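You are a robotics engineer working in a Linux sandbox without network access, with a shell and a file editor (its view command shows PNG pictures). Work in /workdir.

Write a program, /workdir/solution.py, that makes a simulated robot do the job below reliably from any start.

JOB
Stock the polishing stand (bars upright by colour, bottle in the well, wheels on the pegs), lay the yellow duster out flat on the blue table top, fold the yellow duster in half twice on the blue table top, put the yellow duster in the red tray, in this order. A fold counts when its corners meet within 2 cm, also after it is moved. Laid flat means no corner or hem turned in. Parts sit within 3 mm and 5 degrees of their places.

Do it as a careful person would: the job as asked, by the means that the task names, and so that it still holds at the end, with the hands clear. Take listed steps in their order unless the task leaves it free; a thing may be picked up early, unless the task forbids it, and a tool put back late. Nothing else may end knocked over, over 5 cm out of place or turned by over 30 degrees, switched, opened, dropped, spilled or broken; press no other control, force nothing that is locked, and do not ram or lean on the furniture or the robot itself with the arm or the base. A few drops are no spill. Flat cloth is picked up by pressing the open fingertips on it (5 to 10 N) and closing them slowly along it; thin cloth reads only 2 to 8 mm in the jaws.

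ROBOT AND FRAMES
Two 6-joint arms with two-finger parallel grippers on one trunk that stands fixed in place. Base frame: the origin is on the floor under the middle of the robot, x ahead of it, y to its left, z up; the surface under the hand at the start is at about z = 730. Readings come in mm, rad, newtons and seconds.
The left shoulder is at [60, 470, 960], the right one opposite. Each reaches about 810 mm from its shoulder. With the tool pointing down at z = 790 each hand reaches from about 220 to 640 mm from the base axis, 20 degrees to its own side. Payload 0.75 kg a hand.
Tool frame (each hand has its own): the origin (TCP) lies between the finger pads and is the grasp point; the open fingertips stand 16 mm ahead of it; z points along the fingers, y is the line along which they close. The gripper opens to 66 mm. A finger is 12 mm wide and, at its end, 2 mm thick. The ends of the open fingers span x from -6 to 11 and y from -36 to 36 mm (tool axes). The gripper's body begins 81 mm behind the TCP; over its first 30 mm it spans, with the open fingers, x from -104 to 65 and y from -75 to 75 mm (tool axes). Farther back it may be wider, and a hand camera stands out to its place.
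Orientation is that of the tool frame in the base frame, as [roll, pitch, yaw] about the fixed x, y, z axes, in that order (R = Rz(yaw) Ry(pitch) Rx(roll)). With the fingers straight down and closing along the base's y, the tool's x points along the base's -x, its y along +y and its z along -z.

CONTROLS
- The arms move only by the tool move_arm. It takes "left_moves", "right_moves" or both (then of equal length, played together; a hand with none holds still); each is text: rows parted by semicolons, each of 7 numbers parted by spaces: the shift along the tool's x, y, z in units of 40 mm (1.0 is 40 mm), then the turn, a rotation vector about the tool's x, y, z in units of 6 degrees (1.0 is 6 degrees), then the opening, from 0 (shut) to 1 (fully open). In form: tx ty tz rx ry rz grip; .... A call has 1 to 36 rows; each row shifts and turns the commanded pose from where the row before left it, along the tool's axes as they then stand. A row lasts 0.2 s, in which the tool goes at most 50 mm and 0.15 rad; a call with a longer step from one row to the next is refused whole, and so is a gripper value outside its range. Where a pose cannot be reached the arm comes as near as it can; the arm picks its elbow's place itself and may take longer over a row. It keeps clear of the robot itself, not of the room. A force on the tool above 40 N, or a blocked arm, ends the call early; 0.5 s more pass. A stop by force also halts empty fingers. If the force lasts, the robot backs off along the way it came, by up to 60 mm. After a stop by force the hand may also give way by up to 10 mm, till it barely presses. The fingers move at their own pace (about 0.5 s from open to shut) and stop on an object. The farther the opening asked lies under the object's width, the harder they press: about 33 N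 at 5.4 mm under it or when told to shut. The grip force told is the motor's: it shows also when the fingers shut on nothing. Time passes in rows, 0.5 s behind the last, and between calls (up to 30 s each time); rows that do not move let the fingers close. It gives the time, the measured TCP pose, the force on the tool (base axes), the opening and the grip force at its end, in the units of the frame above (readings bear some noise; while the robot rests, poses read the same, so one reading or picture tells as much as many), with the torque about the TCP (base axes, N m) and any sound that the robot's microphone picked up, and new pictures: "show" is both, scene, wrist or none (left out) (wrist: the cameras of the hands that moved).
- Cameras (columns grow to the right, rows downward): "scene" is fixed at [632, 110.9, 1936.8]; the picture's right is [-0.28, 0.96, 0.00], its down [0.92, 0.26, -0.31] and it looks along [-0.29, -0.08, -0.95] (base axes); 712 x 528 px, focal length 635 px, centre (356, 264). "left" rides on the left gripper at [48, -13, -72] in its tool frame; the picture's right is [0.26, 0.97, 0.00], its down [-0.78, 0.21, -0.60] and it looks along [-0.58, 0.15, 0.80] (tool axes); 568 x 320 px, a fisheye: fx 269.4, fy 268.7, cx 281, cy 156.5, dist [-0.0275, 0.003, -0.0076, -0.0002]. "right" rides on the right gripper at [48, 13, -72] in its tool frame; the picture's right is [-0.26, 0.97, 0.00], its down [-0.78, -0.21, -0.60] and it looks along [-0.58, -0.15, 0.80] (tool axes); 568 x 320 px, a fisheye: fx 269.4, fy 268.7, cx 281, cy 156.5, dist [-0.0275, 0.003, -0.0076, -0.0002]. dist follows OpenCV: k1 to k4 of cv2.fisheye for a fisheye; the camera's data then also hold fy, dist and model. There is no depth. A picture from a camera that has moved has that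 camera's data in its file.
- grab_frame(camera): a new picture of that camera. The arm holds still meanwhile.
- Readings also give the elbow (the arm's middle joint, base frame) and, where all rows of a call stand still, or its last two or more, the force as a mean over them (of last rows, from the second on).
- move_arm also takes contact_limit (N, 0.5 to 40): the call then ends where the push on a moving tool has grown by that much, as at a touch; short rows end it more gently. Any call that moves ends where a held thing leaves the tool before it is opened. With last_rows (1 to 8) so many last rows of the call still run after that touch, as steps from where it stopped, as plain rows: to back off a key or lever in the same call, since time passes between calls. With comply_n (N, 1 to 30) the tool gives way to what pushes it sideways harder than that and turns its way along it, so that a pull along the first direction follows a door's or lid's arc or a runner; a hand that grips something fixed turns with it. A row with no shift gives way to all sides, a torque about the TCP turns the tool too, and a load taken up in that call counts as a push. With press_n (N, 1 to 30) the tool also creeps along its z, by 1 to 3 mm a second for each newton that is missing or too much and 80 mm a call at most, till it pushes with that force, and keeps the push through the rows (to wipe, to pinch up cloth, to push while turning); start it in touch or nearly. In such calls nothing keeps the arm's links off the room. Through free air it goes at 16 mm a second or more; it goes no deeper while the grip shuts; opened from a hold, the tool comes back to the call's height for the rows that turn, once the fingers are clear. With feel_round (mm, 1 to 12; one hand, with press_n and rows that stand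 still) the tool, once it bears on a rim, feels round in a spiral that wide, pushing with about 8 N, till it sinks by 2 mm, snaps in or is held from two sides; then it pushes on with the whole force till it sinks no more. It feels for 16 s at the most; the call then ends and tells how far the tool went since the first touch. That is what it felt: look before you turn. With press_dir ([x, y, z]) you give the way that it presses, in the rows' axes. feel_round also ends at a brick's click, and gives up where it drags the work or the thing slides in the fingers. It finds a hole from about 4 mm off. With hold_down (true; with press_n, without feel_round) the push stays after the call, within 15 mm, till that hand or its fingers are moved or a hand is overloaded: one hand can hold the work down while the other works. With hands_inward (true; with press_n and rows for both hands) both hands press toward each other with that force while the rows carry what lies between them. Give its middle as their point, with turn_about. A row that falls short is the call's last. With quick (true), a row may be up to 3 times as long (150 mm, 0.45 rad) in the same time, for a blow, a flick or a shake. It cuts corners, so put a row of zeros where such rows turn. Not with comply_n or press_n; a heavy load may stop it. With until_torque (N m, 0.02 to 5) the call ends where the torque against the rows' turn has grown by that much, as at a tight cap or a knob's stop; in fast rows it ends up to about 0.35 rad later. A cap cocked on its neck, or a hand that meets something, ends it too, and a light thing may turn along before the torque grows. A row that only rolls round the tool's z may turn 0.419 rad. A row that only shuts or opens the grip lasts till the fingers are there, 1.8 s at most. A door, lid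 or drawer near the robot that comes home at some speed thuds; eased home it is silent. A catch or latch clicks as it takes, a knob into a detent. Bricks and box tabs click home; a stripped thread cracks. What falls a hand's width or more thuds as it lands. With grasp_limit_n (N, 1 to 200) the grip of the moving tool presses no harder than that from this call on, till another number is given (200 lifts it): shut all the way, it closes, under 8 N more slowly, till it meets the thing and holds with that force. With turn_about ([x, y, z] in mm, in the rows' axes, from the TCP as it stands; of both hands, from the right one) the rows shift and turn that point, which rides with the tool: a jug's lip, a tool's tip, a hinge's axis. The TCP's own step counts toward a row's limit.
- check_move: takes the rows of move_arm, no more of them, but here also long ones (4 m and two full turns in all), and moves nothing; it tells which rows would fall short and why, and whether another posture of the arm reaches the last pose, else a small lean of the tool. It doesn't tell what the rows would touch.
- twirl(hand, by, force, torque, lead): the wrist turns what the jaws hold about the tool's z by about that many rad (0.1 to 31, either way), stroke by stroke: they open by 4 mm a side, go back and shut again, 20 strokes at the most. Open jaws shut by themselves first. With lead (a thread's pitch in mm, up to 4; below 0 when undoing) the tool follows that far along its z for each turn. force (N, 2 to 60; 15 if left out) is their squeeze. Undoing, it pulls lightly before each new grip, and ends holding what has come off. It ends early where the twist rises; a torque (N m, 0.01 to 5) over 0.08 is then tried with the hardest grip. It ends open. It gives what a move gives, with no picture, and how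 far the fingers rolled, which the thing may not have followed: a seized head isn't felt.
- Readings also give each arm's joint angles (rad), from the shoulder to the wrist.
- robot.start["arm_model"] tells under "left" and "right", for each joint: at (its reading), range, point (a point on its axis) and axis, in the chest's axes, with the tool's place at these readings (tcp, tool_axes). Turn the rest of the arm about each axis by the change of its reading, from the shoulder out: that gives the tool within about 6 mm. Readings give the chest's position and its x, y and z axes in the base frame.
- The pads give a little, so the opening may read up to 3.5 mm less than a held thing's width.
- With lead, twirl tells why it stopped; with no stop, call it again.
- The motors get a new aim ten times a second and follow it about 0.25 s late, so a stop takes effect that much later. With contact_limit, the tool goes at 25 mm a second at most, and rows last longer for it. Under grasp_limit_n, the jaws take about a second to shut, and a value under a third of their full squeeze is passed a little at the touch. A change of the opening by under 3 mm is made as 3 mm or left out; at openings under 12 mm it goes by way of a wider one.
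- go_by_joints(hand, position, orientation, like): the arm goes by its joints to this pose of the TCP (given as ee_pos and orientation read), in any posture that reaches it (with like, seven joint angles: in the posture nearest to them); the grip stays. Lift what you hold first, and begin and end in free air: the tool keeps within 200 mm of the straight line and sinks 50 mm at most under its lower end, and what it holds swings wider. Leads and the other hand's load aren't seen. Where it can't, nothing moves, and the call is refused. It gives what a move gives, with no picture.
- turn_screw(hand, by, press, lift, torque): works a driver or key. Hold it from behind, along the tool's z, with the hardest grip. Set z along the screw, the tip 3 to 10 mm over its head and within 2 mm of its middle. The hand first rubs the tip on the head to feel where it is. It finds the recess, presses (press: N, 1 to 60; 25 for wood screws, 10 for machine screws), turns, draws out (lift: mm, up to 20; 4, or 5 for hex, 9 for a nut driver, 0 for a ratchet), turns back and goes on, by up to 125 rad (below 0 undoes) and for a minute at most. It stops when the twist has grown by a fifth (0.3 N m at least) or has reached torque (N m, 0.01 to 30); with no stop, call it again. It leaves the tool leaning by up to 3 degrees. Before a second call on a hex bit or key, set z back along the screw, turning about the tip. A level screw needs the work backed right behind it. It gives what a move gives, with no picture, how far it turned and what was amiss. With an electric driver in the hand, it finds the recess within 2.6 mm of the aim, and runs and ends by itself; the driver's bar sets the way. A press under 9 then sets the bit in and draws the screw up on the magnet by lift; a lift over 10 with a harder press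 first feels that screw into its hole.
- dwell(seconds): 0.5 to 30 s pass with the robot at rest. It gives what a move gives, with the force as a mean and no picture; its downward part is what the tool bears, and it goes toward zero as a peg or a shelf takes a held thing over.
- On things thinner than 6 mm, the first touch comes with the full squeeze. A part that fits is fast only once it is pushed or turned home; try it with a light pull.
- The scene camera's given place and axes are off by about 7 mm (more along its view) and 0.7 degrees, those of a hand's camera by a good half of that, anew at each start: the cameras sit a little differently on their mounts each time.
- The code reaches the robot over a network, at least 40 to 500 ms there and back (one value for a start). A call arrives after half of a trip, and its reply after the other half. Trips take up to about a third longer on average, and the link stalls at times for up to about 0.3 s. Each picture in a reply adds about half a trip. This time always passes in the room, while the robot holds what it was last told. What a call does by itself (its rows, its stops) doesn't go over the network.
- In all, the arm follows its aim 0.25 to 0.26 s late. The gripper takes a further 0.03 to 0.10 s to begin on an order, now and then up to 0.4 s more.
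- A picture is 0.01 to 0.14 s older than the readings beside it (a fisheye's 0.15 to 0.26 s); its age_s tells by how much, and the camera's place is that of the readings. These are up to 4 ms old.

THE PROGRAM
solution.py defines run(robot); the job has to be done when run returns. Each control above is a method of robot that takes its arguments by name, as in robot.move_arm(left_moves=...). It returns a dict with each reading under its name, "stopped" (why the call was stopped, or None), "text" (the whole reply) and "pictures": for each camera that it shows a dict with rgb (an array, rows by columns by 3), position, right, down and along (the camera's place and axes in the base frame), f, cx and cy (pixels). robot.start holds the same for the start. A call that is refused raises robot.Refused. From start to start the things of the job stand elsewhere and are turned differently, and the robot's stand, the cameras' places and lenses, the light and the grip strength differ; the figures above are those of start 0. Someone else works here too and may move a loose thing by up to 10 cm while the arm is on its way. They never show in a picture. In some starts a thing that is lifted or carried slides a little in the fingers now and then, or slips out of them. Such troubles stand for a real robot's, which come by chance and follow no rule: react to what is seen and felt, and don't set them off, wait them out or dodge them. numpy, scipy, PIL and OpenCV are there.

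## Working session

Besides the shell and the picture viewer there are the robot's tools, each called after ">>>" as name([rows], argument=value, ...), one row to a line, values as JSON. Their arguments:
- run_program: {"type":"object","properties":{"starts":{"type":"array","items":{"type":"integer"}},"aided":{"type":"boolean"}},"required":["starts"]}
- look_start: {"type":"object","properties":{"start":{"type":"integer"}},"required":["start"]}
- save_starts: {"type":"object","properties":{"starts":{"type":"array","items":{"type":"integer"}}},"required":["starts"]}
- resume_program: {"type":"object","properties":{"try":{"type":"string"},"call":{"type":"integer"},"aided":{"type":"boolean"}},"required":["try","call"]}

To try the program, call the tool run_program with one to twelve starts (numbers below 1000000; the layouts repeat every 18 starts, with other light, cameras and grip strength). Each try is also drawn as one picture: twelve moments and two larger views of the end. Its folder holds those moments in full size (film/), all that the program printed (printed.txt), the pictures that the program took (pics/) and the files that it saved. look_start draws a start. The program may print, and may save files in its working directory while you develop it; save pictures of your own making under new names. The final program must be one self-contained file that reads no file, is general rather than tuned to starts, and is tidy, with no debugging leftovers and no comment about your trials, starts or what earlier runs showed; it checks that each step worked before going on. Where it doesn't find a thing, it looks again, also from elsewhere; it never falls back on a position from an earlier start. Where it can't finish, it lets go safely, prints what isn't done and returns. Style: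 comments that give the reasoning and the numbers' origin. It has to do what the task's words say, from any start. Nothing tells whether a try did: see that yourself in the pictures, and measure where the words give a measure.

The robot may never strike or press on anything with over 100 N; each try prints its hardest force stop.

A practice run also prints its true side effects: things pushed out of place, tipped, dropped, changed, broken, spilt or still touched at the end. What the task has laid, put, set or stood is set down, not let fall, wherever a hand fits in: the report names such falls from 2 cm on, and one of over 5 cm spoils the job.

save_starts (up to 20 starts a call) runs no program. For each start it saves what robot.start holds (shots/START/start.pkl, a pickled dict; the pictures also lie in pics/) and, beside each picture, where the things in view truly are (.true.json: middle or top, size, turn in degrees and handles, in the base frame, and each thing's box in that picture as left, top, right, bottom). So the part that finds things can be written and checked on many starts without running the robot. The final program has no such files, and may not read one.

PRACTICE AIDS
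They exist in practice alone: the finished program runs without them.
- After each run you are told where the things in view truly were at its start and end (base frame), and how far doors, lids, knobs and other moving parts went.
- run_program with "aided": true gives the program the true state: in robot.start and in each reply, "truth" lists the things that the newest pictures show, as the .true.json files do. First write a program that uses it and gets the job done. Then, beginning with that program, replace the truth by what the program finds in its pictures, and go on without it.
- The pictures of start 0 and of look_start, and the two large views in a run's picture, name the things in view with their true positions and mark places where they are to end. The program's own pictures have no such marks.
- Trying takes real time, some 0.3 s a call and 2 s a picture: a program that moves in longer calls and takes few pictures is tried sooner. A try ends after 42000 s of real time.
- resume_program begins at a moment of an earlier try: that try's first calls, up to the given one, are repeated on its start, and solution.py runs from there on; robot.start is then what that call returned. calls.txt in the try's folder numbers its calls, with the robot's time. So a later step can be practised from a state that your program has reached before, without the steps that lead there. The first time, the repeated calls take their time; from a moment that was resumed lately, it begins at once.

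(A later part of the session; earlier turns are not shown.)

```bash
cd /workdir && cat src/60_hands.py
```

```text
# ---------------------------------------------------------------- pinching and carrying cloth

PINCH = np.array([TIP_X, 0.0, TIP])     # where the fingertips meet, in the tool frame
SPAN = 36.0                             # the opening with which a pinch begins; from less the cloth slips out
PRESS = 6.0                             # N; with the joints' friction the fingertips then press about 9
TILTS = np.arange(-24, 79, 3) * DEG
# Corner points of the hand: its bracket, the room that this needs as it comes down, rails, camera, wrist and fingers.
HAND_SHAPE = np.vstack([box_points(-104, 0, -42, 42, -111, -81), box_points(-118, 0, -42, 42, -240, -111),
                        box_points(-28, 28, -75, 75, -111, -81), box_points(30, 72, -34, 34, -110, -61),
                        box_points(-45, 45, -45, 45, -260, -140), box_points(-2, 9, -20, 20, TIP, TIP)])


class Lost(Failed):
    """The duster is out of sight, or a hand did not get it, or no longer has it."""

    def __str__(self):
        return "it was lost from sight or from the hand"


def tips_at(point, heading, lean=0.0, pitch=0.0, roll=0.0):
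    """A hand with its fingertips at a point, and the ridge in its jaws along `heading`. The fingers swing from
    straight down by `lean` along the ridge, which leaves the jaws level, and then by `pitch` to its left."""
    R = rot(pitch * rot_z(heading)[:, 0]) @ hand_turn(heading, lean) @ rot_z(-roll)
    return Pose(point - R @ PINCH, R)


def reaching(arm, point, heading, least=-np.inf, roll=0.0):
    """Such poses for each of the TILTS in the arm's plane, with no less lean than `least`."""
    off = bearing(arm, point) - heading
    leans = np.maximum(least, np.arcsin(np.sin(TILTS) * np.cos(off)))
    pitches = np.arctan(np.tan(TILTS) * np.sin(off))
    return [tips_at(point, heading, lean, pitch, roll) for lean, pitch in zip(leans, pitches)]


def least_lean(apart):
    """Hands that face each other have to lean apart by so much, or their brackets meet."""
    return min(36 * DEG, (255 - apart) * 0.22 * DEG)


def tips(arm):
    return arm.pose(PINCH)


def holding(arm):
    return 0.8 < arm.width < 16         # empty jaws read 0, a pinch of the duster 2 and more


def closing(span, step):
    """Openings, one for each row, that shut the jaws slowly. They take no small steps under 12 mm."""
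    return np.r_[np.linspace(span, 13, int(span / step) - 1)[1:], 0, 0]


def angle_of(way):
    return np.arctan2(way[1], way[0])


def left_of(way):
    return np.array([-way[1], way[0]])


def bearing(arm, point):
    """The heading from the shoulder to a point: leaning this way lengthens the reach most."""
    return angle_of(point[:2] - arm.shoulder[:2])


def skid(arm, point):
    """How far a hand slides outward as it presses there and its soft joints give: 5 mm at a reach of 650."""
    out = (point - arm.shoulder) * (1, 1, 0) / 650
    return 5.5 * out * norm(out)


def heading_of(pose):
    """The heading that a hand has when it is set upright by the shortest turn."""
    axis = np.cross(pose.R[:, 2], -UP)
    return angle_of(-rot(unit(axis) * np.arctan2(norm(axis), -pose.R[2, 2])) @ pose.R[:, 0])


def hands_gaps(lefts, rights):
    """The gap between the hands for each pair of these poses: the widest slab that fits between them."""
    yaw = angle_of(lefts[0](PINCH) - rights[0](PINCH))
    normals = np.array([(rot_z(yaw + turn * DEG) @ rot_y(tilt * DEG))[:, 0]
                        for turn in (-30, 0, 30) for tilt in range(-45, 46, 15)]).T
    left, right = (np.array([pose(HAND_SHAPE) for pose in poses]) @ normals for poses in (lefts, rights))
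    return (left.min(1)[:, None] - right.max(1)).max(2)


def forearm_gap(arm, pose, other):
    """How near the other hand, at its pose, is to the axis of this arm's forearm."""
    return norm(np.linspace(*arm.joints_at(arm.solve(pose)), 12)[:, None] - other(HAND_BODY)).min()


def paced(stations, speed):
    """One row of numbers for each row of a move through these stations."""
    lengths = np.r_[0, np.cumsum(norm(np.diff(stations, axis=0)) + 1e-3)]
    marks = lengths[-1] * np.r_[0, eased(lengths[-1] / speed)]
    return np.array([np.interp(marks, lengths, column) for column in np.transpose(stations)]).T


def flinging(end, way, start, run, length):
    """The points, one for each row, at which the fingertips fling out what hangs `length` below them, and lay it down.

    Let straight down, its lower end would as likely turn under as not. So the hands go along `way` for half of its
    swing, from `start` to `run` beyond the `end`, and drop as it whips out ahead of them. Then they draw it back, slowly
    lest it slide on. The numbers are those that opened the worst curled ends in a model of a hanging chain.
    """
    low = 0.54 * length
    swing = [(start, length + 40), (0.47 * start + 0.53 * run, length + 22), (run, length + 40), (run - 32, min(length, low + 122))]
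    drag = paced([(run - 46, low), (0.56 * (run - 46), 0.8 * low), (0.24 * (run - 46), 0.45 * low), (8, 24), (0, 9)], 28)
    return [at(end + step * way, height) for step, height in [*swing, *drag]]


class Pincher(Stocker):
    rolls = None                        # by how much each hand, as it pinched, was turned from facing the other

    def carried(self, arm, options, quick_rows):
        """A path through one of each row's poses: it tilts the hand as little and as smoothly as the reach and
        the things around allow. The first row of `options` is where the hand stands."""
        offs = np.array([rotvec(arm.pose.R @ pose.R.T) for pose in options[0]])
        first = np.argmin(norm(offs))
        columns, body = self.obstacles(), hand_points(8)
        change, calm_rows = np.abs(TILTS - TILTS[:, None]), len(options) - 1 - quick_rows
        totals, rows, choices, joints = 9 * change[first], [], [], []
        for k, poses in enumerate(options[1:], 1):
            askew = rot(offs[first] * max(0.0, 1 - k / max(12, 0.6 * calm_rows)))     # what the hand is turned otherwise goes out on the way
            rows.append([Pose(pose(PINCH) - askew @ pose.R @ PINCH, askew @ pose.R) for pose in poses])
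            joints.append(np.array([arm.solve(pose) for pose in rows[-1]]))
            rooms = np.minimum(joints[-1] - arm.low, arm.high - joints[-1]).min(1)
            gaps = np.array([min(columns.clearance(pose(body)), pose(HAND_BODY)[:, 2].min() - TABLE_Z) for pose in rows[-1]])
            steps = change + 99 * (change > (7 if k <= calm_rows else 19) * DEG)
            if k > calm_rows:           # a joint turns 0.4 rad in a row; for more, the row lasts longer
                steps = steps + 20 * (np.abs(joints[-1][:, None] - joints[-2]).max(2) - 0.36).clip(0)
            choices.append((totals + steps).argmin(1))
            totals = (totals + steps).min(1) + 0.3 * np.abs(TILTS) + 100 * (0.05 - rooms).clip(0) + 0.3 * (15 - gaps).clip(0)
            totals += (0.75 - joints[-1][:, 2]).clip(0)     # with the elbow bent less, under 2 cm of reach are left
        path, k = [], totals.argmin()
        for poses, choice in zip(rows[::-1], choices[::-1]):
            path.insert(0, poses[k])
            k = choice[k]
        gap, room = min(columns.clearance(pose(body)) for pose in path), min(arm.room(pose) for pose in path)  # dbg
        if gap < 8 or room < 0: note("CARRY TIGHT", arm.name, gap, room)  # dbg
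        return path

    def carry(self, arm, points, heading=None, speed=22.0, fling=()):
        """Take the fingertips through the points, and then through those of a `fling`, one in each row.
        By the last of the former the hand is turned to `heading`, or else in line with the arm."""
        points = paced([tips(arm), *points], speed)
        near, far = bearing(arm, points[0]), bearing(arm, points[-1])
        headings = np.linspace(near + wrap(heading_of(arm.pose) - near),
                               far + (0.0 if heading is None else wrap(heading - far)), len(points))
        rows = [*zip(points, headings), *((point, headings[-1]) for point in fling)]
        self.bear({arm: self.carried(arm, [reaching(arm, *row) for row in rows], len(fling))}, len(fling))

    def carry_both(self, middles, apart, speed=22.0, toe=0.0, fling=(), slope=0.0):
        """The same for the middle between both hands' fingertips. By the second point the hands are so far apart
        and side by side, the line between them rising to the left by the angle `slope`. With `toe` they turn
        the ends of what they hold away from the robot."""
        left, right = tips(self.left), tips(self.right)
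        undone = np.maximum(0.0, 1 - np.arange(len(middles) + 1) / 2)
        yaws, spans = undone * wrap(angle_of(left - right) - np.pi / 2), apart + undone * (norm(left - right) - apart)
        slopes = slope + undone * (np.arcsin(unit(left - right)[2]) - slope)
        stations = [*paced(np.c_[[(left + right) / 2, *middles], 200 * yaws, slopes, spans], speed),     # a turn counts 200 mm a rad
                    *((*point, 0.0, slope, apart) for point in fling)]
        paths = {arm: self.carried(arm, [
            reaching(arm, (x, y, z) + side * span / 2 * rot_z(turn / 200) @ (0, np.cos(rise), np.sin(rise)), turn / 200 - side * np.pi / 2,
                     least_lean(span), self.rolls[arm.name] - side * toe)
            for x, y, z, turn, rise, span in stations], len(fling))
            for arm, side in zip(self.arms, (1, -1))}
        gap = min(hands_gaps([a], [b]).min() for a, b in zip(*paths.values()))  # dbg
        if gap < 10: note("HANDS TIGHT", gap)  # dbg
        self.bear(paths, len(fling))

    def bear(self, paths, quick_rows=0):
        """Play paths, their last rows in a quick call, and make sure that the hands still hold."""
        count = len(next(iter(paths.values()))) - quick_rows
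        for part, options in [(slice(count), {})] + [(slice(count, None), {"quick": True})] * (quick_rows > 0):
            if self.play({arm: path[part] for arm, path in paths.items()}, **options):
                raise Lost
            self.check_hold(*paths)

    def check_hold(self, *arms):
        if not all(holding(arm) for arm in arms):
            raise Lost

    def pinch_options(self, arm, spot, along, turns, span):
        """(cost, pose) for the ways to pinch at a spot, with the ridge turned from the direction `along` by
        one of `turns`. Upright and unturned is best."""
        columns, ahead, options = self.obstacles(), bearing(arm, spot), []
        # Nothing else may stand between the fingertips either.
        points = np.vstack([hand_points(span), spaced((TIP_X, TIP_X), (-span / 2, span / 2), (TIP, TIP))])
        for turn, flip in itertools.product(np.multiply(turns, DEG), (0, np.pi)):
            heading = angle_of(along) + turn + flip
            off = abs(wrap(heading - ahead))
            for lean in np.arange(-36, 37, 6) * DEG if off < 150 * DEG else ():
                pose = tips_at(at(spot, 0), heading, lean)
                if min(arm.room(pose), arm.room(hovering(pose, 75))) > 0.02:
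                    gap = min(columns.clearance(pose(points)), columns.clearance(hovering(pose, 75)(points)))
                    if gap > 4:
                        options.append((1.5 * abs(lean) + lean ** 2 + abs(turn) + 0.25 * off - min(gap, 20) / 20, pose))
        return options

    def pinch_pose(self, arm, spot, along, turns=(0,), span=SPAN):
        """The best of those poses, or None."""
        options = self.pinch_options(arm, spot, along, turns, span)
        return min(options, key=lambda option: option[0], default=(0, None))[1]

    def best_pair(self, lefts, rights):
        """Of both hands' options, the cheapest pair (cost, left pose, right pose) that leaves room between the
        hands, and with which the wrists can turn till the hands are side by side; or None."""
        if not lefts or not rights:
            return None
        turn = wrap(np.pi / 2 - angle_of(lefts[0][1](PINCH) - rights[0][1](PINCH)))
        costs = [np.array([cost + 99 * (abs(wrap(heading_of(pose) - bearing(arm, pose.p)) + turn) > 145 * DEG)
                           for cost, pose in options]) for arm, options in zip(self.arms, (lefts, rights))]
        lefts, rights = ([pose for _, pose in options] for options in (lefts, rights))
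        totals = costs[0][:, None] + costs[1] + 99 * (hands_gaps(lefts, rights) < 15) + abs(turn) / 2
        for i, k in zip(*np.unravel_index(totals.argsort(axis=None), totals.shape)):
            if totals[i, k] > 50 or abs(turn) > 112 * DEG:
                return None
            # Closer than 65 mm the robot takes the arms to meet.
            if min(forearm_gap(self.left, lefts[i], rights[k]), forearm_gap(self.right, rights[k], lefts[i])) > 70:
                return totals[i, k], lefts[i], rights[k]
        return None

    def pinch_both(self, left, right, span=SPAN, together=False):
        """Pinch at both poses, the nearer one first, since the other arm reaches over it. Returns their distance.

        Closing `together`, both hands press before either draws the duster out of shape.
        """
        facing = angle_of(left(PINCH) - right(PINCH))
        self.rolls = {"left": heading_of(left) - facing - np.pi, "right": heading_of(right) - facing}
        for arm, pose in sorted(zip(self.arms, (left, right)), key=lambda pair: pair[1].p[0]):
            if together:
                self.touch(arm, pose.moved(-skid(arm, pose.p)), span, PRESS)
            else:
                self.pinch(arm, pose, span)
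        if together:
            # Meanwhile they draw apart a little, or the ridge between them would come out crooked.
            rows = {arm: [(side * 0.6 * rot_z(facing)[:, 0], np.zeros(3), width, arm.side) for width in closing(span, 5)]
                    for arm, side in zip(self.arms, (1, -1))}
            if self.send(rows, {"grasp_limit_n": 200}):
                self.hold_still({arm: 0 for arm in self.arms}, 2)       # the ridge shifting in the jaws can stop them
            note("pinched both", self.left.width, self.right.width)
            self.check_hold(*self.arms)
        return norm(tips(self.left) - tips(self.right))

    def touch(self, arm, pose, span, force):
        """Come down on the table at a pose, the fingers `span` apart."""
        if pose is None or self.fly(arm, hovering(pose, 75), opening=span) or self.go(arm, hovering(pose, 18), speed=15):
            raise Lost
        self.play({arm: [pose.raised(9)]})
        self.press(arm, force, 8)
        note("pressed", arm.name, tips(arm), arm.pose.p - pose.p, arm.force, "heading", heading_of(pose) / DEG, "lean", np.arccos(min(1, -pose.R[2, 2])) / DEG)

    def stroke(self, arm, path, widths, force):
        """Go through a path on the table while the fingertips keep pressing."""
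        self.play({arm: path}, {arm: widths}, pressing=True, press_n=force, press_dir=list(arm.aim_R.T @ -UP), grasp_limit_n=200)

    def pinch(self, arm, pose, span=SPAN):
        """Press the open fingertips on the table at a pose and close them."""
        self.touch(arm, pose, span, PRESS)
        widths = closing(span, 6)
        self.stroke(arm, [arm.pose] * len(widths), widths, PRESS)
        note("pinched", arm.name, arm.pose.p - pose.p, arm.force, arm.width)
        self.check_hold(arm)

    def let_go(self, *arms):
        self.hold_still({arm: 24.0 for arm in arms}, 2)
        self.play({arm: line(arm.pose, hovering(arm.pose, FLIGHT), 15) for arm in arms})
```

```bash
cd /workdir && cat src/70_duster.py
```

```text
# ---------------------------------------------------------------- spreading the duster
#
# The duster keeps a crease wherever it is bent back sharply. So a corner that may be turned in is never
# pinched, and the piece in the jaws, which can't turn over, always goes in front when the duster is laid.

X, Y = np.eye(2)
# A hem is pinched with one finger on the bare table, so that no strip is left over that could turn under.
HEM_DEPTH, HEM_END = SPAN / 2 - 3.5, 15.0
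HANG = SIDE - 14                        # of the duster below two such pinches
TRAIL = SIDE * 2 ** 0.5 - 28            # and below one such pinch
LAYER = 2.5                             # the duster's thickness
LONG_GRIP = 185.0                       # hands farther apart than this lean little, and hold most of a hem
OPEN_SHARE = 0.72                       # a duster that covers more of its area can't be lying double
MOVES = 180                             # it takes about ten to spread the duster once, but luck varies widely
TOE = 15 * DEG                          # bows the hanging duster so that its lower corners point away from the robot


class Spreader(Pincher):
    true_hem = X                        # the direction from the hem that the last lay left free, into the duster
    moves_left = MOVES

    @property
    def lane(self):
        """From where to where along y the table is free between stand and tray."""
        return self.stand(box_points(*STAND_BOX))[:, 1].max(), self.tray(TRAY)[:, 1].min()

    @property
    def bed(self):
        """The middle of the duster's place: in that lane, as near as platform and table allow."""
        near = max(PLATFORM_X + 84, self.table.p[0] - TABLE_HALF[0] + 20)
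        # The right arm runs out of reach when the table stands far to the left, so keep to the stand's side.
        return np.array([near + SIDE / 2, min(self.lane[0] + SIDE / 2 + 34, np.mean(self.lane))])

    @property
    def farthest(self):
        """How far ahead the fingertips may go, for the rails on the wall."""
        return self.table.p[0] + TABLE_HALF[0] - 46

    def duster(self, height=2.0):
        """The duster's outline in a new picture from above."""
        for _ in range(3):
            view = self.look()
            cloth = cloth_in(view, height)
            if cloth:
                self.find_tray(view)
                return cloth
        raise Lost

    def gazing(self, arm, eye, target, rightward):
        """The pose whose camera is at `eye`, has the picture's right toward `rightward`, and sees `target`
        half way between the fingertips and the picture's top."""
        sight = unit(target - eye)
        right = unit(rightward - rightward @ sight * sight)
        return Pose(eye, np.c_[right, np.cross(sight, right), sight] @ rot((-21 * DEG, 0, 0))) * self.mount(arm).inv()

    def close_look(self, corner, out, height, slants):
        """The duster's outline in a hand's picture of a corner, seen from outside by the first of the `slants`,
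        in degrees, that is in reach."""
        target, columns, options = at(corner - 15 * out, height), self.obstacles(), []
        for slant in np.multiply(slants, DEG):
            for arm, distance, roll in itertools.product(self.arms, (150, 190, 230), np.arange(0, 360, 15) * DEG):
                pose = self.gazing(arm, target + distance * np.r_[np.sin(slant) * out, np.cos(slant)], target, rot_z(roll)[:, 0])
                points = pose(hand_points(FULL_OPEN))
                if (arm.room(pose) > 0.05 and columns.clearance(points) > 15 and points[:, 2].min() > target[2] + 35
                        and abs(wrap(heading_of(pose) - bearing(arm, pose.p))) < 150 * DEG):
                    options.append((distance / 100 + np.arccos(-pose.R[2, 2]) + 0.3 * (arm is self.right), arm, pose))
            if options:
                break
        else:
            raise Lost
        _, arm, pose = min(options, key=lambda option: option[0])
        self.park(self.other(arm))
        self.fly(arm, pose, opening=FULL_OPEN)
        cloth = cloth_in(self.look(arm), height)
        if not cloth:
            raise Lost
        note("PACKET" if slant >= 0 else "CORNER VIEW", [cloth.view.number], np.round(corner, 1).tolist(), np.round(out, 3).tolist(), [float(height)], [float(slant)])
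        return cloth

    def corners_whole(self, cloth):
        """A corner that has been ironed open stands up a little, and from above looks as if it were turned in.
        Seen aslant from over the duster, it shows its point."""
        corners = cloth.quad()[cloth.shortfalls() >= BLUNT]
        whole = all(self.close_look(corner, out, LAYER, (-40, -30)).pointed(corner, out) for corner, out in zip(corners, unit(corners - cloth.middle)))
        self.release()
        return whole

    def right_reach(self, points):
        return norm(points - self.right.shoulder[:2])

    def within_reach(self, middle, apart, toe=0.0):
        """Whether both hands, side by side, can hold the duster so far apart about this point."""
        columns, body = self.obstacles(), hand_points(8)
        return all(any(arm.room(pose) > 0.08 and columns.clearance(pose(body)) > 10 and pose(HAND_BODY)[:, 2].min() > TABLE_Z + 15
                       for pose in reaching(arm, middle + side * apart / 2 * np.r_[Y, 0], -side * np.pi / 2,
                                            least_lean(apart), self.rolls[arm.name] - side * toe))
                   for arm, side in zip(self.arms, (1, -1)))

    def hem_grip(self, cloth, hem, exact, deeper=0.0, away=False):
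        """Both hands' poses as far apart on a hem as they can get, or None. With the hands side by side the
        hem faces the robot, or else `away` from it. An `exact` grip has both corners with the ridges along the hem."""
        stations = [HEM_END, hem.length - HEM_END]
        if not exact:
            stations += [station for trim in (20, 45, 70) for station in (HEM_END + trim, hem.length - HEM_END - trim)
                         if hem.length - trim > LONG_GRIP + 2 * HEM_END]
        options, grips = {}, []
        for arm, station in itertools.product(self.arms, stations):
            at_corner = station < 30 or hem.whole and station > hem.length - 30
            spot = cloth.nearest(hem.start + station * hem.way) + (HEM_DEPTH + deeper) * hem.inward
            turns = (-10, 0, 10) if exact else (-10, 0, 10, 80, 90, 100) if at_corner else (-20, -10, 0, 10, 20, 70, 90, 110)
            options[arm, station] = self.pinch_options(arm, spot, hem.way, turns, SPAN)
        for left, right in itertools.permutations(stations, 2):
            if (abs(left - right) > min(LONG_GRIP, hem.length - 2 * HEM_END - 1)
                    and (cross(hem.inward, hem.way) * (left - right) < 0) == away):
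                pair = self.best_pair(options[self.left, left], options[self.right, right])
                if pair:
                    grips.append((pair[0] - abs(left - right) / 20, *pair[1:]))
        return min(grips, key=lambda grip: grip[0])[1:] if grips else None

    def take_hem(self, hem, grip):
        """Pinch a hem. Returns how far apart to hold the hands, the y for their middle that keeps the duster
        in its lane, and how long it hangs."""
        note("HEM", hem.start, hem.end, hem.chance, hem.doubt)
        apart = self.pinch_both(*grip) - 5
        spare = max(0.0, SIDE - 2 * HEM_END - apart)        # of the held hem, beyond the second hand
        corner_right = norm(tips(self.right)[:2] - hem.start) < hem.length / 2
        self.true_hem = X if spare > 0.8 * SIDE or hem.whole else Y if corner_right else -Y
        return apart, self.bed[1] - spare * (0.45 if corner_right and not hem.whole else 0.0), np.hypot(HANG, 0.7 * spare)

    def fling(self, points, apart, toe=0.0):
        """Lift what both hands hold to the first of the points, take it through the others and let go."""
        here, start = (tips(self.left) + tips(self.right))[:2] / 2, points[0]
        via = at((2 * here + start[:2]) / 3, 0.5 * (start[2] - TABLE_Z))
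        self.carry_both([via, start - 45 * UP, start], apart, toe=toe, fling=points[1:])
        self.let_go(*self.arms)

    def lay_back(self, hem, grip):
        """Take the duster by a hem that faces the robot, and lay it on its place from the far edge to the near one."""
        apart, y, length = self.take_hem(hem, grip)
        end, toe = np.array([self.bed[0] - SIDE / 2 + 30, y]), TOE * (apart > LONG_GRIP)
        run = min(265.0, self.farthest - 70 - end[0])
        while run > 200 and not self.within_reach(at(end + run * X, length + 40), apart, toe):
            run -= 5
        note("run", run, apart)
        self.fling(flinging(end, X, run - 230, run, length), apart, toe)

    def lay_forward(self, hem, grip, away):
        """Take the duster by a hem and lay it so that the opposite hem lies before the robot.

        If the held hem faces the robot, this turns the duster over, and that hem is laid back on top of it.
        """
        apart, y, length = self.take_hem(hem, grip)
        end = np.array([self.bed[0] + SIDE / 2, y])
        start = max(0.0, end[0] - self.farthest + 30)
        while start < 80 and not (self.within_reach(at(end - start * X, length + 40), apart)
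                                  and self.right_reach(end - (start, apart / 2)) < 770):    # nearly straight, it can't fling
            start += 5
        points = flinging(end, -X, start, 205, length)
        limit = end[0] - (0 if away else 95)
        while len(points) > 5 and not (points[-1][0] <= limit and self.within_reach(points[-1], apart)
                                       and self.within_reach(at(points[-1], 14), apart) | (not away)):
            points.pop()
        x, height = points[-1][0], points[-1][2] - TABLE_Z
        rest = [(x, 14)] if away else [(x, 0.7 * height), (x - 20, 0.4 * height), (x - 55, 26), (x - 80, 13)]
        note("run", start, apart, x, height)
        if height > 14:
            points += list(paced([points[-1], *(at((x, y), height) for x, height in rest)], 24))[1:]
        if apart > LONG_GRIP:
            self.true_hem = X
        self.fling(points, apart)

    def facing(self, cloth, hem):
        """The turn, and the place for the duster's middle, that bring a hem before both hands; or None.
        A turn by over 75 degrees crumples the duster, so a long hem is brought round in stages."""
        needed = -angle_of(hem.inward)
        stages = np.ceil(abs(needed) / (75 * DEG) + 1e-9)
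        outline, ends = ((points - cloth.middle) @ rot_z(needed / stages)[:2, :2].T for points in (cloth.outline, np.array([hem.start, hem.end])))
        near = self.bed[0] - SIDE / 2 + 8 if hem.length > LONG_GRIP else PLATFORM_X + 135     # close hands lean apart
        goal = np.array([min(near - (ends if stages == 1 else outline)[:, 0].min(), self.farthest + 10 - outline[:, 0].max()),
                         self.lane[0] + 28 / stages - outline[:, 1].min()])
        helps = self.right_reach(goal + ends).min() < 665 if stages == 1 else hem.length > LONG_GRIP
        fits = goal[1] + outline[:, 1].max() < self.lane[1] + 10 * stages
        return (needed / stages, goal) if helps and fits and (abs(needed) > 10 * DEG or norm(goal - cloth.middle) > 12) else None

    def slide(self, cloth, angle, goal):
        """Press both open fingertips on the duster's middle, and turn and shift it on the table."""
        arm, parts = self.left, eased(max(abs(angle) / 0.09, norm(goal - cloth.middle) / 8))
        heading = bearing(arm, (goal + cloth.middle) / 2) - angle / 2
        for lean in np.array([0, 9, -9, 18, -18, 27, 36]) * DEG:
            path = [tips_at(at(cloth.middle + part ** 2 * (goal - cloth.middle), 0), heading + part * angle, lean)
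                    for part in [0, *parts]]
            if min(arm.room(pose) for pose in [hovering(path[0], 75), *path]) > 0.02:
                break
        note("SLIDE", angle / DEG, cloth.middle, goal, lean / DEG)
        self.touch(arm, path[0], FULL_OPEN, 4)
        self.stroke(arm, [pose.raised(arm.pose.p[2] - path[0].p[2]) for pose in path[1:]], FULL_OPEN, 4)
        self.go(arm, hovering(arm.pose, FLIGHT), speed=15)

    def bring_round(self, cloth, hem):
        angle, goal = self.facing(cloth, hem)
        self.slide(cloth, angle, goal)
        self.true_hem = rot_z(angle)[:2, :2] @ hem.inward

    def likely_tips(self, cloth, done):
        """The outline's corners that are worth hanging the duster from after the moves `done`, the most promising first."""
        repeats = done[len(done.rstrip("T!")):].count("T")

        def merit(corner):
            # Only a diagonal is that long, and the duster would hang in the same pleats from either of its ends.
            return corner.chance - (repeats > 0 and norm(cloth.outline - corner.point).max() > 1.25 * SIDE)

        # Taken where it has just been let go, it would only come to lie as it does.
        corners = [corner for corner in cloth.corners() if not done.endswith(("T", "!")) or norm(corner.point - self.trail_end()) > 75]
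        return sorted(corners, key=merit, reverse=True)[repeats % 4 // 2:]

    def trail(self, cloth, corners, deeper):
        """Hang the duster from the first of these corners that is in reach, which untangles it, and lay it out from there."""
        # It folds most easily along its threads, and those run with the hems.
        places = [(-corner.inward, [(corner.point + (HEM_END + deeper) * leg + (HEM_DEPTH + deeper) * unit(other - other @ leg * leg), leg)
                                    if corner.angle > 70 * DEG else (corner.inside(28 + deeper), leg)
                                    for leg, other in itertools.permutations(corner.legs)])
                  for corner in corners]
        for arm, (out, spots) in itertools.product(self.arms, places + [(X, [(cloth.middle, X), (cloth.middle, Y)])]):
            options = [option for spot, way in spots for option in self.pinch_options(arm, spot, way, (-10, 0, 10), SPAN + deeper)]
            if options:
                break
        # The tip is to go in front, and the wrist has to be able to turn it there.
        turn = self.trail_course() - angle_of(out)
        pose = min(options, key=lambda option: option[0] + abs(wrap(heading_of(option[1]) + turn + 45 * DEG)), default=(0, None))[1]
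        self.pinch(arm, pose, SPAN + deeper)
        if arm is self.left:
            self.lay_trail(-45 * DEG + np.clip(wrap(heading_of(pose) + turn + 45 * DEG), -0.8, 0.8))
        else:                           # only fetch it
            self.carry(arm, [tips(arm) + 380 * UP, at(self.bed - (60, 60), 380)])

    def trail_course(self):
        return max(42 * DEG, np.arccos(min(1.0, (self.farthest - 75 - PLATFORM_X - 130) / TRAIL)))

    def trail_end(self):
        return np.array([PLATFORM_X + 130, self.bed[1] - 145]) + TRAIL * rot_z(self.trail_course())[:2, 0]

    def lay_trail(self, heading):
        """Lay what the left hand holds from the near right to the far left. What hangs lowest is always one of
        the duster's own corners, and that comes to lie before both hands."""
        arm, way = self.left, rot_z(self.trail_course())[:2, 0]
        start, *points = flinging(self.trail_end(), -way, TRAIL - 240, TRAIL - 10, TRAIL + 15)
        self.carry(arm, [at(tips(arm), max(200, tips(arm)[2] - TABLE_Z)), start - 40 * UP, start], heading, fling=points)
        self.let_go(arm)
        self.true_hem = X

    def pinning(self, point, level, way, width, step):
        """The pose with one fingertip at a point and the other `width` away along `way`, lower by `step`.
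        Without that step the hand has the axes `level`."""
        R = rot(np.arctan(step / max(width, 25)) * np.cross(UP, np.r_[way, 0])) @ level
        return Pose(point - R @ PINCH + R[:, 1] * np.sign(R[:2, 1] @ way) * width / 2, R)

    def unroll(self, spot, way, lead, thickness, turns=(0, -15, 15)):
        """Set the shut jaws down `lead` mm before a spot and slide them there. Then one fingertip pins the duster,
        and the other, a layer higher, strokes on along `way`."""
        options = [(*option, arm) for arm in self.arms
                   for option in self.pinch_options(arm, spot + 33 * way, left_of(way), turns, FULL_OPEN)]
        for _, level, arm in sorted(options, key=lambda option: option[0]):
            along = unit(level.R[:2, 1]) * np.sign(level.R[:2, 1] @ way)
            pin = spot + 25 * (way - along)
            first, last = (self.pinning(at(point, thickness), level.R, along, 0, -LAYER) for point in (pin - lead * along, pin))
            if min(arm.room(first), arm.room(hovering(first, 75))) > 0.02:
                self.park(self.other(arm))
                self.fly(arm, hovering(first, 75), opening=0)
                self.go(arm, first.raised(4), last.raised(4), speed=10)
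                self.press(arm, 4, 4 + thickness)
                pin, widths = tips(arm), np.linspace(13, FULL_OPEN, 11)
                self.stroke(arm, [self.pinning(pin, level.R, along, width, -LAYER) for width in widths], widths, 4)
                note("unroll", arm.name, pin - (0, 0, 730), tips(arm) - pin)
                self.go(arm, hovering(arm.pose, FLIGHT), speed=15)
                return
        note("unroll out of reach")

    def iron(self, cloth, corners):
        """Open corners that are turned onto the duster."""
        middle = cloth.quad().mean(0)
        for corner in corners:
            out, short = unit(corner - middle), norm(cloth.nearest(corner) - corner)
            note("IRON", corner, short)
            # The corner's tip lies twice as far in as its fold.
            self.unroll(corner - (2 * short + 15) * out, out, 0, LAYER, range(-45, 46, 15))

    def stretch(self, cloth):
        """Draw out the ripples that would make a fold run askew: press near each slack corner and pull outward."""
        for corner in cloth.slack_corners():
            out = unit(corner - cloth.middle)
            options = [(*option, arm) for arm in self.arms
                       for option in self.pinch_options(arm, corner - 24 * out, out, range(-90, 90, 30), 0)]
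            if options:
                _, end, arm = min(options, key=lambda option: option[0])
                self.park(self.other(arm))
                self.touch(arm, end.moved(np.r_[-18 * out, 0]), 0, 3)
                self.play({arm: [arm.pose.moved(arm.slack + np.r_[step * out, 0]) for step in (4, 9, 14, 18)]}, pressing=True)
                self.go(arm, arm.pose.raised(30), speed=6)      # slowly, since the soft arm springs back as it lifts
                self.let_go(arm)

    def put_down(self, arm):
        """Lay what one hand holds on the duster's place, clear of stand and tray, and let go."""
        end = self.bed - (SIDE / 2 - 30, 95)
        with suppress(Failed):
            if holding(arm) and tips(arm)[2] > TABLE_Z + 60:
                if arm is self.left:
                    return self.lay_trail(None)
                self.carry(arm, [at(end + step * X, height) for step, height in ((190, 300), (120, 220), (20, 60), (0, 12))],
                           heading_of(arm.pose))
        self.let_go(arm)

    def release(self):
        """Put down whatever the hands hold, and take them out of the picture. The left has more reach and goes last."""
        if holding(self.left) and self.right.width < 16:
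            self.let_go(self.right)
            self.park(self.right)
        for arm in sorted(self.arms, key=holding):
            if arm.width < 16 or tips(arm)[2] < TABLE_Z + 55:
                self.put_down(arm)
            self.park(arm)

    def likely_hems(self, cloth, last, sheet, trails):
        """The hems worth pinching after the lay `last`, or else after so many `trails` of late; the most promising first."""
        opened = cloth.area > OPEN_SHARE * SIDE ** 2
        # Where that lay should have left a true hem, it may look less like one.
        trust = {"O": (0.6, 0.6), "F": (0.6, 0.6), "W": (0.2, 0.5)}.get(last, (0.0, 0.0))     # for a part of it, and for all
        # If the duster has come out short, the hem that was held is the one that lies turned in.
        suspect = opened and last in ("W", "L") and not (sheet and cloth.frame()[2][0] > SIDE - 8)

        def merit(hem):
            place = -1 if suspect and hem.inward[0] > 0.7 else hem.inward @ (self.true_hem * (not suspect, 1))
            return 2 * place + 4 * hem.chance + 3 * hem.whole + min(hem.length, SIDE - 10) / 12 - max(hem.doubt, 2.5)

        # Creases make true hems look doubtful. When trails show no better ones, half of those with a chance of 0.3 are true.
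        least = 0.58 if last else np.interp(trails, (1, 4), (0.58, 0.28))
        # On an open duster any long hem is a better bet than to begin anew.
        hems = [hem for hem in (cloth.sides() if sheet else cloth.hems()) if opened and hem.length > LONG_GRIP
                or hem.chance + trust[int(hem.length > SIDE - 50)] * (hem.inward @ self.true_hem > 0.5) > least]
        return sorted(hems, key=merit, reverse=True)

    def next_move(self, cloth, done, gain):
        """A letter for the move that the duster needs next, and that move. `done` has the letters so far:
        Trail, Walk along a part of a hem, Lay by a whole hem, Forward, Over, Iron, Rotate, Stretch, and ! where one failed.
        `gain` is the share of the duster's area that the last one has brought out."""
        failures, share = done[-6:].count("!"), cloth.area / SIDE ** 2
        lays = "".join(letter for letter in done.split("T")[-1] if letter in "WLFO")
        opened, turned, deeper = share > OPEN_SHARE, lays.endswith(("O", "F")), 3.0 * (failures % 3)
        anew = "T", lambda: self.trail(cloth, self.likely_tips(cloth, done), 2 * deeper)
        # A duster that lies double passes for a smaller one, and a lay by its corners only clamps the layers.
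        doubled = lays.endswith("LL") and not opened
        if not (done or opened) or doubled or len(lays) + failures >= (14 if opened or turned else 7 if share > 0.6 else 4):
            return anew
        if turned and "R" not in done[-2:] and cloth.outline[:, 0].min() < self.table.p[0] - TABLE_HALF[0] + 4:
            return "R", lambda: self.slide(cloth, 0.0, cloth.middle + 55 * X)      # what looks like a hem is the table's edge
        sheet = share > 0.85 and cloth.square()
        if (sheet or turned) and not done.endswith(("I", "IS")):
            corners = [corner for corner, short in zip(cloth.quad(), cloth.shortfalls())
                       if BLUNT <= short < 45 and (sheet or corner[0] < cloth.middle[0])]
            if corners:
                return "I", lambda: self.iron(cloth, corners)
        # A corner that ironing hasn't opened is turned under. If a fling doesn't free it, it has to come on top.
        since = done.replace("O", "T").split("T")[-1]
        over = since.count("LI") + since.count("WI") > 1 if sheet else opened and done.endswith(("W", "L")) and abs(gain) < 0.03
        hems = self.likely_hems(cloth, lays[-1:], sheet, done[-7:].count("T"))
        for hem in hems:
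            for exact, away in itertools.product((True, False) if hem.whole else (False,), (False, True)):
                if away and not (hem.whole or opened and hem.length > LONG_GRIP + 2 * HEM_END):
                    continue
                grip = self.hem_grip(cloth, hem, exact, deeper, away)
                if grip and (away or over):
                    return "F" if away else "O", lambda: self.lay_forward(hem, grip, away)
                if grip:
                    return "L" if hem.whole else "W", lambda: self.lay_back(hem, grip)
                if hem.whole and not exact and hem.inward[0] > 0.8 and not done.endswith("R") and self.facing(cloth, hem):
                    return "R", lambda: self.bring_round(cloth, hem)
        for hem in hems:
            under_way = hem.inward @ self.true_hem > 0.9 > hem.inward[0] and "RRR" not in done[-4:]
            if (under_way or "R" not in done[-2:]) and self.facing(cloth, hem):
                return "R", lambda: self.bring_round(cloth, hem)
        return anew

    def spread(self, done=""):
        """Lay the duster out flat, going on from the moves `done`. Returns its outline.

        Trailed, it shows a corner with a stretch of its hems. Held there and at a point of one hem, it hangs
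        with that corner's other hem free, and so that shows whole when it is laid. By that it is laid out.
        """
        area = 0.0
        while self.moves_left > 0:
            self.moves_left -= 1
            try:
                cloth = self.duster()
                cloth_truth(self, "SPREAD?")
                note("RECT", cloth.frame()[2], cloth.shortfalls(), cloth.area ** .5, [(round(float(k.doubt), 1), round(float(k.chance), 1)) for k in cloth.corners() if k.doubt < 4.5], [(round(h.length), h.whole) for h in cloth.hems()])
                self.done = done  # dbg
                checkpoint(self)
                flat = cloth.flat(BLUNT + 4 * done.endswith(("I", "S")))
                if flat and (done.endswith("S") or not len(cloth.slack_corners())):
                    note("FLAT")
                    flat = self.corners_whole(cloth)
                    if flat:
                        return cloth
                    note("NOT FLAT AFTER ALL")
                letter, move = ("S", lambda: self.stretch(cloth)) if flat else self.next_move(cloth, done, (cloth.area - area) / SIDE ** 2)
                done, area = done + letter, cloth.area
                note("DOING", done)
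                move()
            except Failed:
                done += "!"
            self.release()
        raise Failed("it would not come to lie flat, or not fold neatly")
```

```bash
cd /workdir && cat src/80_fold.py
```

```text
# ---------------------------------------------------------------- folding, and the tray
#
# A pinch on the table gets only the top layer. So the doubled duster is laid with its left end on the tray's rim,
# where a finger can get under it, and the second fold leaves a bulge that serves the same purpose.

HALF = SIDE / 2
SPINE_SPAN = 46.0                       # a pinch this wide bends the duster sharply where the first fold is to be
STRIP_HALF = HALF / 2 - 4               # from the doubled duster's open edge to its middle line; the fold's bend takes the rest
OVERHANG = 26.5                         # under 20 the finger misses the end, and from 33 on it sags into the tray
RAMP_LOSS = 2.0                         # what the ramp up to the rim takes of the length, less the hems' roundness
CREST = 28.0                            # the second fold's bulge is highest so far inside its outline
# Height and slant in degrees of the finger that is to get under that bulge: just clear of the table, then scraping on it.
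SCOOPS = [(3.0, 42), (1.0, 42), (-1.0, 32)]
GAPE = 40.0


def double_lay(run):
    """How far before their end, and how high, the fingertips go as they lay the doubled duster. The hems touch down
    on a shallow ramp, so that the table sweeps curled corners open; the longer the `run`, the surer."""
    return [(run, HALF + 14), (run, HALF - 7), (0.45 * run, 90), (28, 45), (3, 23), (0, 20)]


def gliding(arm, stations, speed):
    """A path from where a hand stands through stations. Each has a point for the fingertips and, in degrees,
    the heading, the lean, and how far the fingers trail behind as the hand goes to its left."""
    heading, pitch, back = Rotation.from_matrix(arm.pose.R @ DOWN).as_euler("ZXY", degrees=True)
    rows = paced([(*tips(arm), heading, -back, -pitch), *((*point, *angles) for point, *angles in stations)], speed)
    return [tips_at(row[:3], *row[3:] * (DEG, DEG, -DEG)) for row in rows[1:]]


def levelled(pose, point):
    """A hand that leans as at this pose, but with its jaws level and its fingertips at a point."""
    heading, _, back = Rotation.from_matrix(pose.R @ DOWN).as_euler("ZXY")
    return tips_at(point, heading, -back)


def gaping(shut, width, way=UP):
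    """The pose at which only the finger on the side `way` has moved to open the jaws to a width."""
    return shut.moved(width / 2 * shut.R[:, 1] * np.sign(shut.R[:, 1] @ way))


def top_hem(cloth, out, trim, whole):
    """The hem of a folded duster's top layer on the side `out`. It may end `trim` short of the outline's corners."""
    right, left = (max(cloth.rectangle(), key=lambda corner: corner @ (out + way * left_of(out))) for way in (1, -1))
    return Hem(right + trim * unit(left - right), left - trim * unit(left - right), -1, whole)


class Folder(Spreader):
    open_edge = X                       # the side on which the hems of the first fold lie

    def rim_before(self, point):
        """The nearest point of the outer edge of the tray's rim along the lane."""
        return self.tray((self.tray.inv()(at(point, 0))[0], -TRAY_HALF, 0))[:2]

    def spine_place(self):
        """Where the first fold has to lie, with the hems beyond it."""
        x = max(PLATFORM_X + 140, self.tray.p[0] - TRAY_HALF + 5)
        return np.array([x, self.rim_before((x + 60, 0))[1] + OVERHANG + RAMP_LOSS - HALF])

    def fold_first(self, cloth):
        """Lift the duster by its middle line, so that the halves hang down evenly and no corner is bent in the jaws.
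        Then draw it onto the table with the hems trailing."""
        ahead, corners = cloth.frame()[1], cloth.quad()
        right, left = (corners[np.argsort(way * corners @ left_of(ahead))[:2]].mean(0) for way in (1, -1))
        # The bends of both folds take more of the half that comes to lie underneath, and the right hand falls a little short.
        right, left = right + 6 * ahead, left + 3 * ahead
        across = unit(left - right)
        centre, width = cloth.chord((left + right) / 2, across, 24)
        pair = self.best_pair(*(self.pinch_options(arm, centre + (way * (width / 2 - 13) + 2) * across, across, (0,), SPINE_SPAN)
                                for arm, way in zip(self.arms, (1, -1))))
        if not pair:
            self.slide(cloth, -angle_of(ahead), self.bed - (24, 10))       # into the right arm's reach
            raise Lost
        # The slack that the duster lay with is drawn out, so that the fold runs straight between the hands.
        apart = self.pinch_both(*pair[1:], SPINE_SPAN, together=True) + np.clip(0.7 * (SIDE - width), 0, 6)
        goals = {arm: arm.pose.raised(TABLE_Z + 32 - tips(arm)[2]) for arm in self.arms}
        for _ in range(2):              # the aims have crept under the table top, so the first call falls short
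            self.bear({arm: line(arm.pose, goal, 10) for arm, goal in goals.items()})
        end, here = self.spine_place(), (tips(self.left) + tips(self.right)) / 2
        run = min(230.0, self.farthest - 70 - end[0])
        while run > 155 and self.right_reach(end + (run, -apart / 2)) > 740:       # farther out the hand has to lean too much
            run -= 5
        note("run", run)
        points = [at(here, 70), at(here, HALF + 26), *(at(end + step * X, height + TRAY_RIM / 2) for step, height in double_lay(run))]
        self.carry_both(points[:4], apart, 15, slope=TRAY_RIM / apart)
        self.carry_both(points[4:], apart, 22, slope=TRAY_RIM / apart)
        # The rear fingers stay while the jaws open, and then stroke down what stood in them.
        widths = (13.0, 32.0, 50.0)
        self.play({arm: [arm.pose.moved((-width / 2, 0, 0)) for width in widths] for arm in self.arms}, dict.fromkeys(self.arms, widths))
        self.play({arm: through([arm.pose, *(levelled(arm.pose, at(tips(arm)[:2] - 28 * X, floor + height)) for height in (12, 70))], 10)
                   for arm, floor in zip(self.arms, (TRAY_RIM, 0))})

    def strip_ends(self, cloth):
        """The point at which the strip's middle line crosses the rim, and its right end. Both are taken from the
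        open edge, on which the corners lie."""
        middle, ahead, _ = cloth.frame()
        left = left_of(ahead)
        on_rim = middle + (self.rim_before(middle) - middle) @ left * left
        crossing = cloth_in(cloth.view, TRAY_RIM + 2).edge(on_rim - 14 * left, ahead, 8) + 14 * left - STRIP_HALF * ahead
        return crossing, cloth.edge(cloth.edge(middle - (HALF - 26) * left, ahead, 15) - STRIP_HALF * ahead, -left, 40)

    def overhang(self, cloth):
        return SIDE - RAMP_LOSS - norm(np.subtract(*self.strip_ends(cloth)))

    def drift(self, end, way):
        """How far the strip's end, last seen at `end`, has since been drawn along `way`; nil if a hand hides it."""
        cloth = cloth_in(self.look(), 2 * LAYER)
        offsets = cloth.outline[cloth.free] - end if cloth else np.zeros((0, 2))
        shifts = offsets[(np.abs(cross(offsets, way)) < 40) & (np.abs(offsets @ way) < 20)] @ way
        note("drift", len(shifts), float(np.median(shifts)) if len(shifts) else 0, np.round(np.array(true(self, "yellow duster")[0]["own_corners"])[self.order] - (0, 0, 730)).astype(int).tolist() if true(self, "yellow duster") else "")
        return (np.median(shifts) if len(shifts) > 25 else 0.0) * way

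    def fold_second(self, cloth):
        """Take both layers flat between the fingers where they overhang the rim, and lay that end on the other."""
        arm, (crossing, right) = self.left, self.strip_ends(cloth)
        ahead = cloth.frame()[1]
        left, heading, low = left_of(ahead), angle_of(ahead), TRAY_FLOOR + 5.5

        def hand(inside, height, width):
            return gaping(tips_at(at(crossing + inside * left, height), heading, 0, -45 * DEG), max(width, 6))

        note("overhang", self.overhang(cloth), "skew", (crossing - right) @ ahead)
        self.fly(arm, hand(45, 80, GAPE), opening=GAPE)
        self.go(arm, hand(45, 9, GAPE), hand(34, low, GAPE), hand(15, low, GAPE), speed=12)
        # The lower finger is over the rim before the jaws are shut.
        widths = np.r_[GAPE, GAPE - 4, closing(GAPE, 7)]
        self.play({arm: [hand(11, TRAY_RIM + min(5, 9 * k - 9), width) for k, width in enumerate(widths)]}, {arm: widths})
        self.check_hold(arm)
        if arm.width < 2.1:             # two layers read more
            note("ONE LAYER", arm.width)
            raise Lost
        # The end may sag, so the length of the duster tells better than the picture how deep the grip is.
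        held, right = tips(arm)[:2], right + self.drift(right, left)
        depth = SIDE - RAMP_LOSS - (held - right) @ left
        hinge = held - (HALF - RAMP_LOSS - depth) * left + 2 * ahead        # drooping, the corners land 2 mm short
        # The arc is 2 mm slack, lest it drag the lower half, and ends 1 mm far, since the end creeps back as it is let go.
        radius, goal = HALF - depth - 2, at(hinge - (HALF - depth + 1) * left, 20)
        # The fingers turn with the end as far as the arm's reach allows, lest they crease it.
        last = max(pitch for pitch in range(-30, 41, 2) if pitch == -30 or arm.room(tips_at(goal - (0, 25, 0), heading, 0, pitch * DEG)) > 0.02)
        note("grip", arm.width, "depth", depth, "last", last)
        # It comes down aslant from their side, so that they are swept outward and don't turn under.
        stations = [(at(hinge + radius * np.cos(angle * DEG) * left + np.interp(angle, (25, 140, 180), (-2, 8, 0)) * ahead,
                        radius * np.sin(angle * DEG) + LAYER * (1 + angle / 90)), heading / DEG, 0, np.interp(angle, (40, 90, 130), (45, 0, -last)))
                    for angle in (25, 45, 70, 90, 115, 140, 160)]
        stations.append((goal, heading / DEG, 0, -last))
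        self.bear({arm: gliding(arm, stations[:4], 14)})
        drift = np.r_[self.drift(right, left), 0]
        self.bear({arm: gliding(arm, [(point + drift, *angles) for point, *angles in stations[4:]], 14)})
        note("laid", arm.width, tips(arm) - goal)
        # The finger under the end is drawn out, and the other one strokes the end down.
        out, height = np.r_[-left, 0], tips(arm)[2]
        opened = [gaping(arm.pose, width, -out) for width in (13, 20)]
        self.play({arm: opened}, {arm: (13, 20)})
        self.go(arm, opened[-1].moved(24 * out + (TABLE_Z + 15 - height) * UP), opened[-1].moved(28 * out + 50 * UP), speed=10)

    def scoop(self, fold, ahead, height, pitch):
        """Shut the slanting jaws on a fold. The lower fingertip slides in under it at this height, and the upper one
        comes straight down on its crest; any other way it would pull the top layer along."""
        arm, out, widths = self.left, np.r_[left_of(ahead), 0], np.r_[GAPE + 4, closing(GAPE + 4, 4)]
        path = [gaping(tips_at(at(fold, height) + (gap * np.cos(pitch) - CREST) * out, angle_of(ahead), -8 * DEG, -pitch), gap)
                for gap in widths.clip(13)]
        note("scoop", height, min(map(arm.room, path)), self.obstacles().clearance(path[0](hand_points(44))), self.obstacles().clearance(path[-1](hand_points(6))))
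        self.fly(arm, path[0].raised(60), opening=widths[0])
        self.go(arm, path[0].raised(4), speed=15)
        self.settle({arm: path[0]})
        self.play({arm: path[1:]}, {arm: widths[1:]})

    def into_tray(self, cloth):
        """Take the packet by its second fold, which bulges so that a slanting finger slides under it, and draw it
        over the rim into the tray. Hung up, its layers would shift on each other."""
        arm, (middle, ahead, _) = self.left, cloth.frame()
        for height, pitch in SCOOPS:
            self.scoop(cloth.edge(middle, left_of(ahead), 15), ahead, height, pitch * DEG)
            if holding(arm):
                break
            self.let_go(arm)
        self.check_hold(arm)
        way, heading = self.tray.R[:2, 1], self.tray.yaw / DEG
        end = self.tray.p[:2] + (HALF / 2 - 8) * way
        stations = [(at(tips(arm)[:2] + 12 * way, 40), angle_of(ahead) / DEG, -8, pitch)]
        stations += [(at(end - step * way, height), heading, -8, trail)
                     for step, height, trail in ((170, 70, 30), (70, 70, 28), (15, 36, 28), (0, 15, 25))]
        self.bear({arm: gliding(arm, stations, 14)})
        self.let_go(arm)

    def unfold(self):
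        """Undo the folds in turn, each by the top layer's hem. Returns the letter of the last move, if any.

        Hung from any other place, a duster that has been folded falls into the same folds again.
        """
        done, self.open_edge = "", X
        while len(done) < 8 and not done.endswith(("L", "F", "T")):
            cloth = self.duster()
            size = cloth.frame()[2]
            if size.min() > HALF + 45 or cloth.area < 0.75 * size.prod() or "W" in done and size.max() < SIDE - 45:
                break
            try:
                done += (self.open_packet if size.max() < HALF + 70 else self.open_strip)(cloth, done)
            except Failed:
                done += "!"
            note("UNFOLDING", done)
            self.release()
        return done[-1:]

    def open_packet(self, cloth, done):
        """Make the next move to undo the second fold, and return its letter."""
        if cloth.middle[1] > self.lane[1]:      # in the tray there is no room to turn it
            self.trail(cloth, sorted(cloth.corners(), key=lambda corner: corner.point @ (-1, 1)), 12)
            return "T"
        if not done:
            goal = np.array([self.bed[0] - HALF / 2 + 45, max(self.lane[0] + 25 + HALF / 2, 0)])
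            self.slide(cloth, -np.pi / 2 - angle_of(cloth.frame()[1]), goal)
            self.open_edge = -Y
            return "R"
        hem = top_hem(cloth, -X, 12, False)
        grip = self.hem_grip(cloth, hem, True, 12 + 6 * done.count("!"))
        if not grip:
            raise Lost
        self.lay_back(hem, grip)
        return "W"

    def open_strip(self, cloth, done):
        """The same for the first fold. Turned round for it, the duster is next folded with its corners in other places."""
        _, ahead, size = cloth.frame()
        across = ahead if size[0] < size[1] else left_of(ahead)
        out = across * np.sign(across @ self.open_edge)
        hem = top_hem(cloth, out, 22, True)
        turn = self.facing(cloth, hem) if done else (20 * DEG, np.array([self.bed[0], np.mean(self.lane)]))     # off the rim first
        for away in (False, True) if "W" in done or not turn else (False,):
            grip = self.hem_grip(cloth, hem, True, 14 + 6 * done.count("!"), away)
            if grip and away:
                self.lay_forward(hem, grip, True)
                return "F"
            if grip:
                self.lay_back(hem, grip)
                return "L"
        if not turn:
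            raise Lost
        self.open_edge = rot_z(0.65 * turn[0])[:2, :2] @ out        # its ends lag behind
        self.slide(cloth, *turn)
        return "R"

    def is_flat(self, cloth):
        return cloth.flat(BLUNT + 4)

    def is_strip(self, cloth):
        return cloth.folded(SIDE) and abs(self.overhang(cloth) - OVERHANG) < 21

    def is_packet(self, cloth):
        return cloth.folded(HALF) and cloth.frame()[2][1] < HALF + 6      # else the upper half hides by how much it overshoots

    def is_stowed(self, cloth):
        return cloth.folded(HALF) and np.abs((cloth.outline - self.tray.p[:2]) @ self.tray.R[:2, :2]).max() < TRAY_HALF

    def close_gap(self, cloth, end, height):
        """How far apart the layers' corners lie at the open edge's right (`end` -1) or left (1) end, by a close look."""
        ahead = cloth.frame()[1]
        out = unit(ahead + end * left_of(ahead))
        corner = max(cloth.rectangle(), key=lambda corner: corner @ out)
        gap = self.close_look(corner, out, height, (20, 10, 0)).corner_gap(corner, out)
        note("GAP SEEN", gap)
        return gap

    def corners_meet(self, cloth, most):
        """Whether they do within so many mm. That is judged less strictly as the moves for another try run out."""
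        ends = [(1, TRAY_RIM + 2)] * int(cloth.folded(SIDE)) + [(-1, cloth.height - LAYER)]
        try:
            return all(self.close_gap(cloth, *end) < most + 10 * (1 - self.moves_left / MOVES) ** 2 for end in ends)
        except Failed:                  # then the neat outline has to do
            return True
        finally:
            self.release()

    def fold_and_stow(self, cloth):
        """Take the flat duster through both folds and into the tray. False if it has to be spread anew."""
        # Each step, the height at which the outline then lies, the tests for the states before and after it, and
        # the gap that may then show between corners. Their heights differ too, which takes the rest of the 2 cm.
        for step, height, unchanged, worked, gap in ((self.fold_first, 2 * LAYER, self.is_flat, self.is_strip, 21),
                                                     (self.fold_second, 3 * LAYER, self.is_strip, self.is_packet, 15.5),
                                                     (self.into_tray, 3 * LAYER + TRAY_FLOOR, self.is_packet, self.is_stowed, 18)):
            for _ in range(4):
                with suppress(Failed):  # the picture tells what has come of it
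                    step(cloth)
                self.release()
                cloth = self.duster(height)
                report(self, step.__name__, cloth, worked(cloth))  # dbg
                if worked(cloth) or not unchanged(cloth):
                    break
            if not (worked(cloth) and self.corners_meet(cloth, gap)):
                self.moves_left -= 5
                return False
        return True
```

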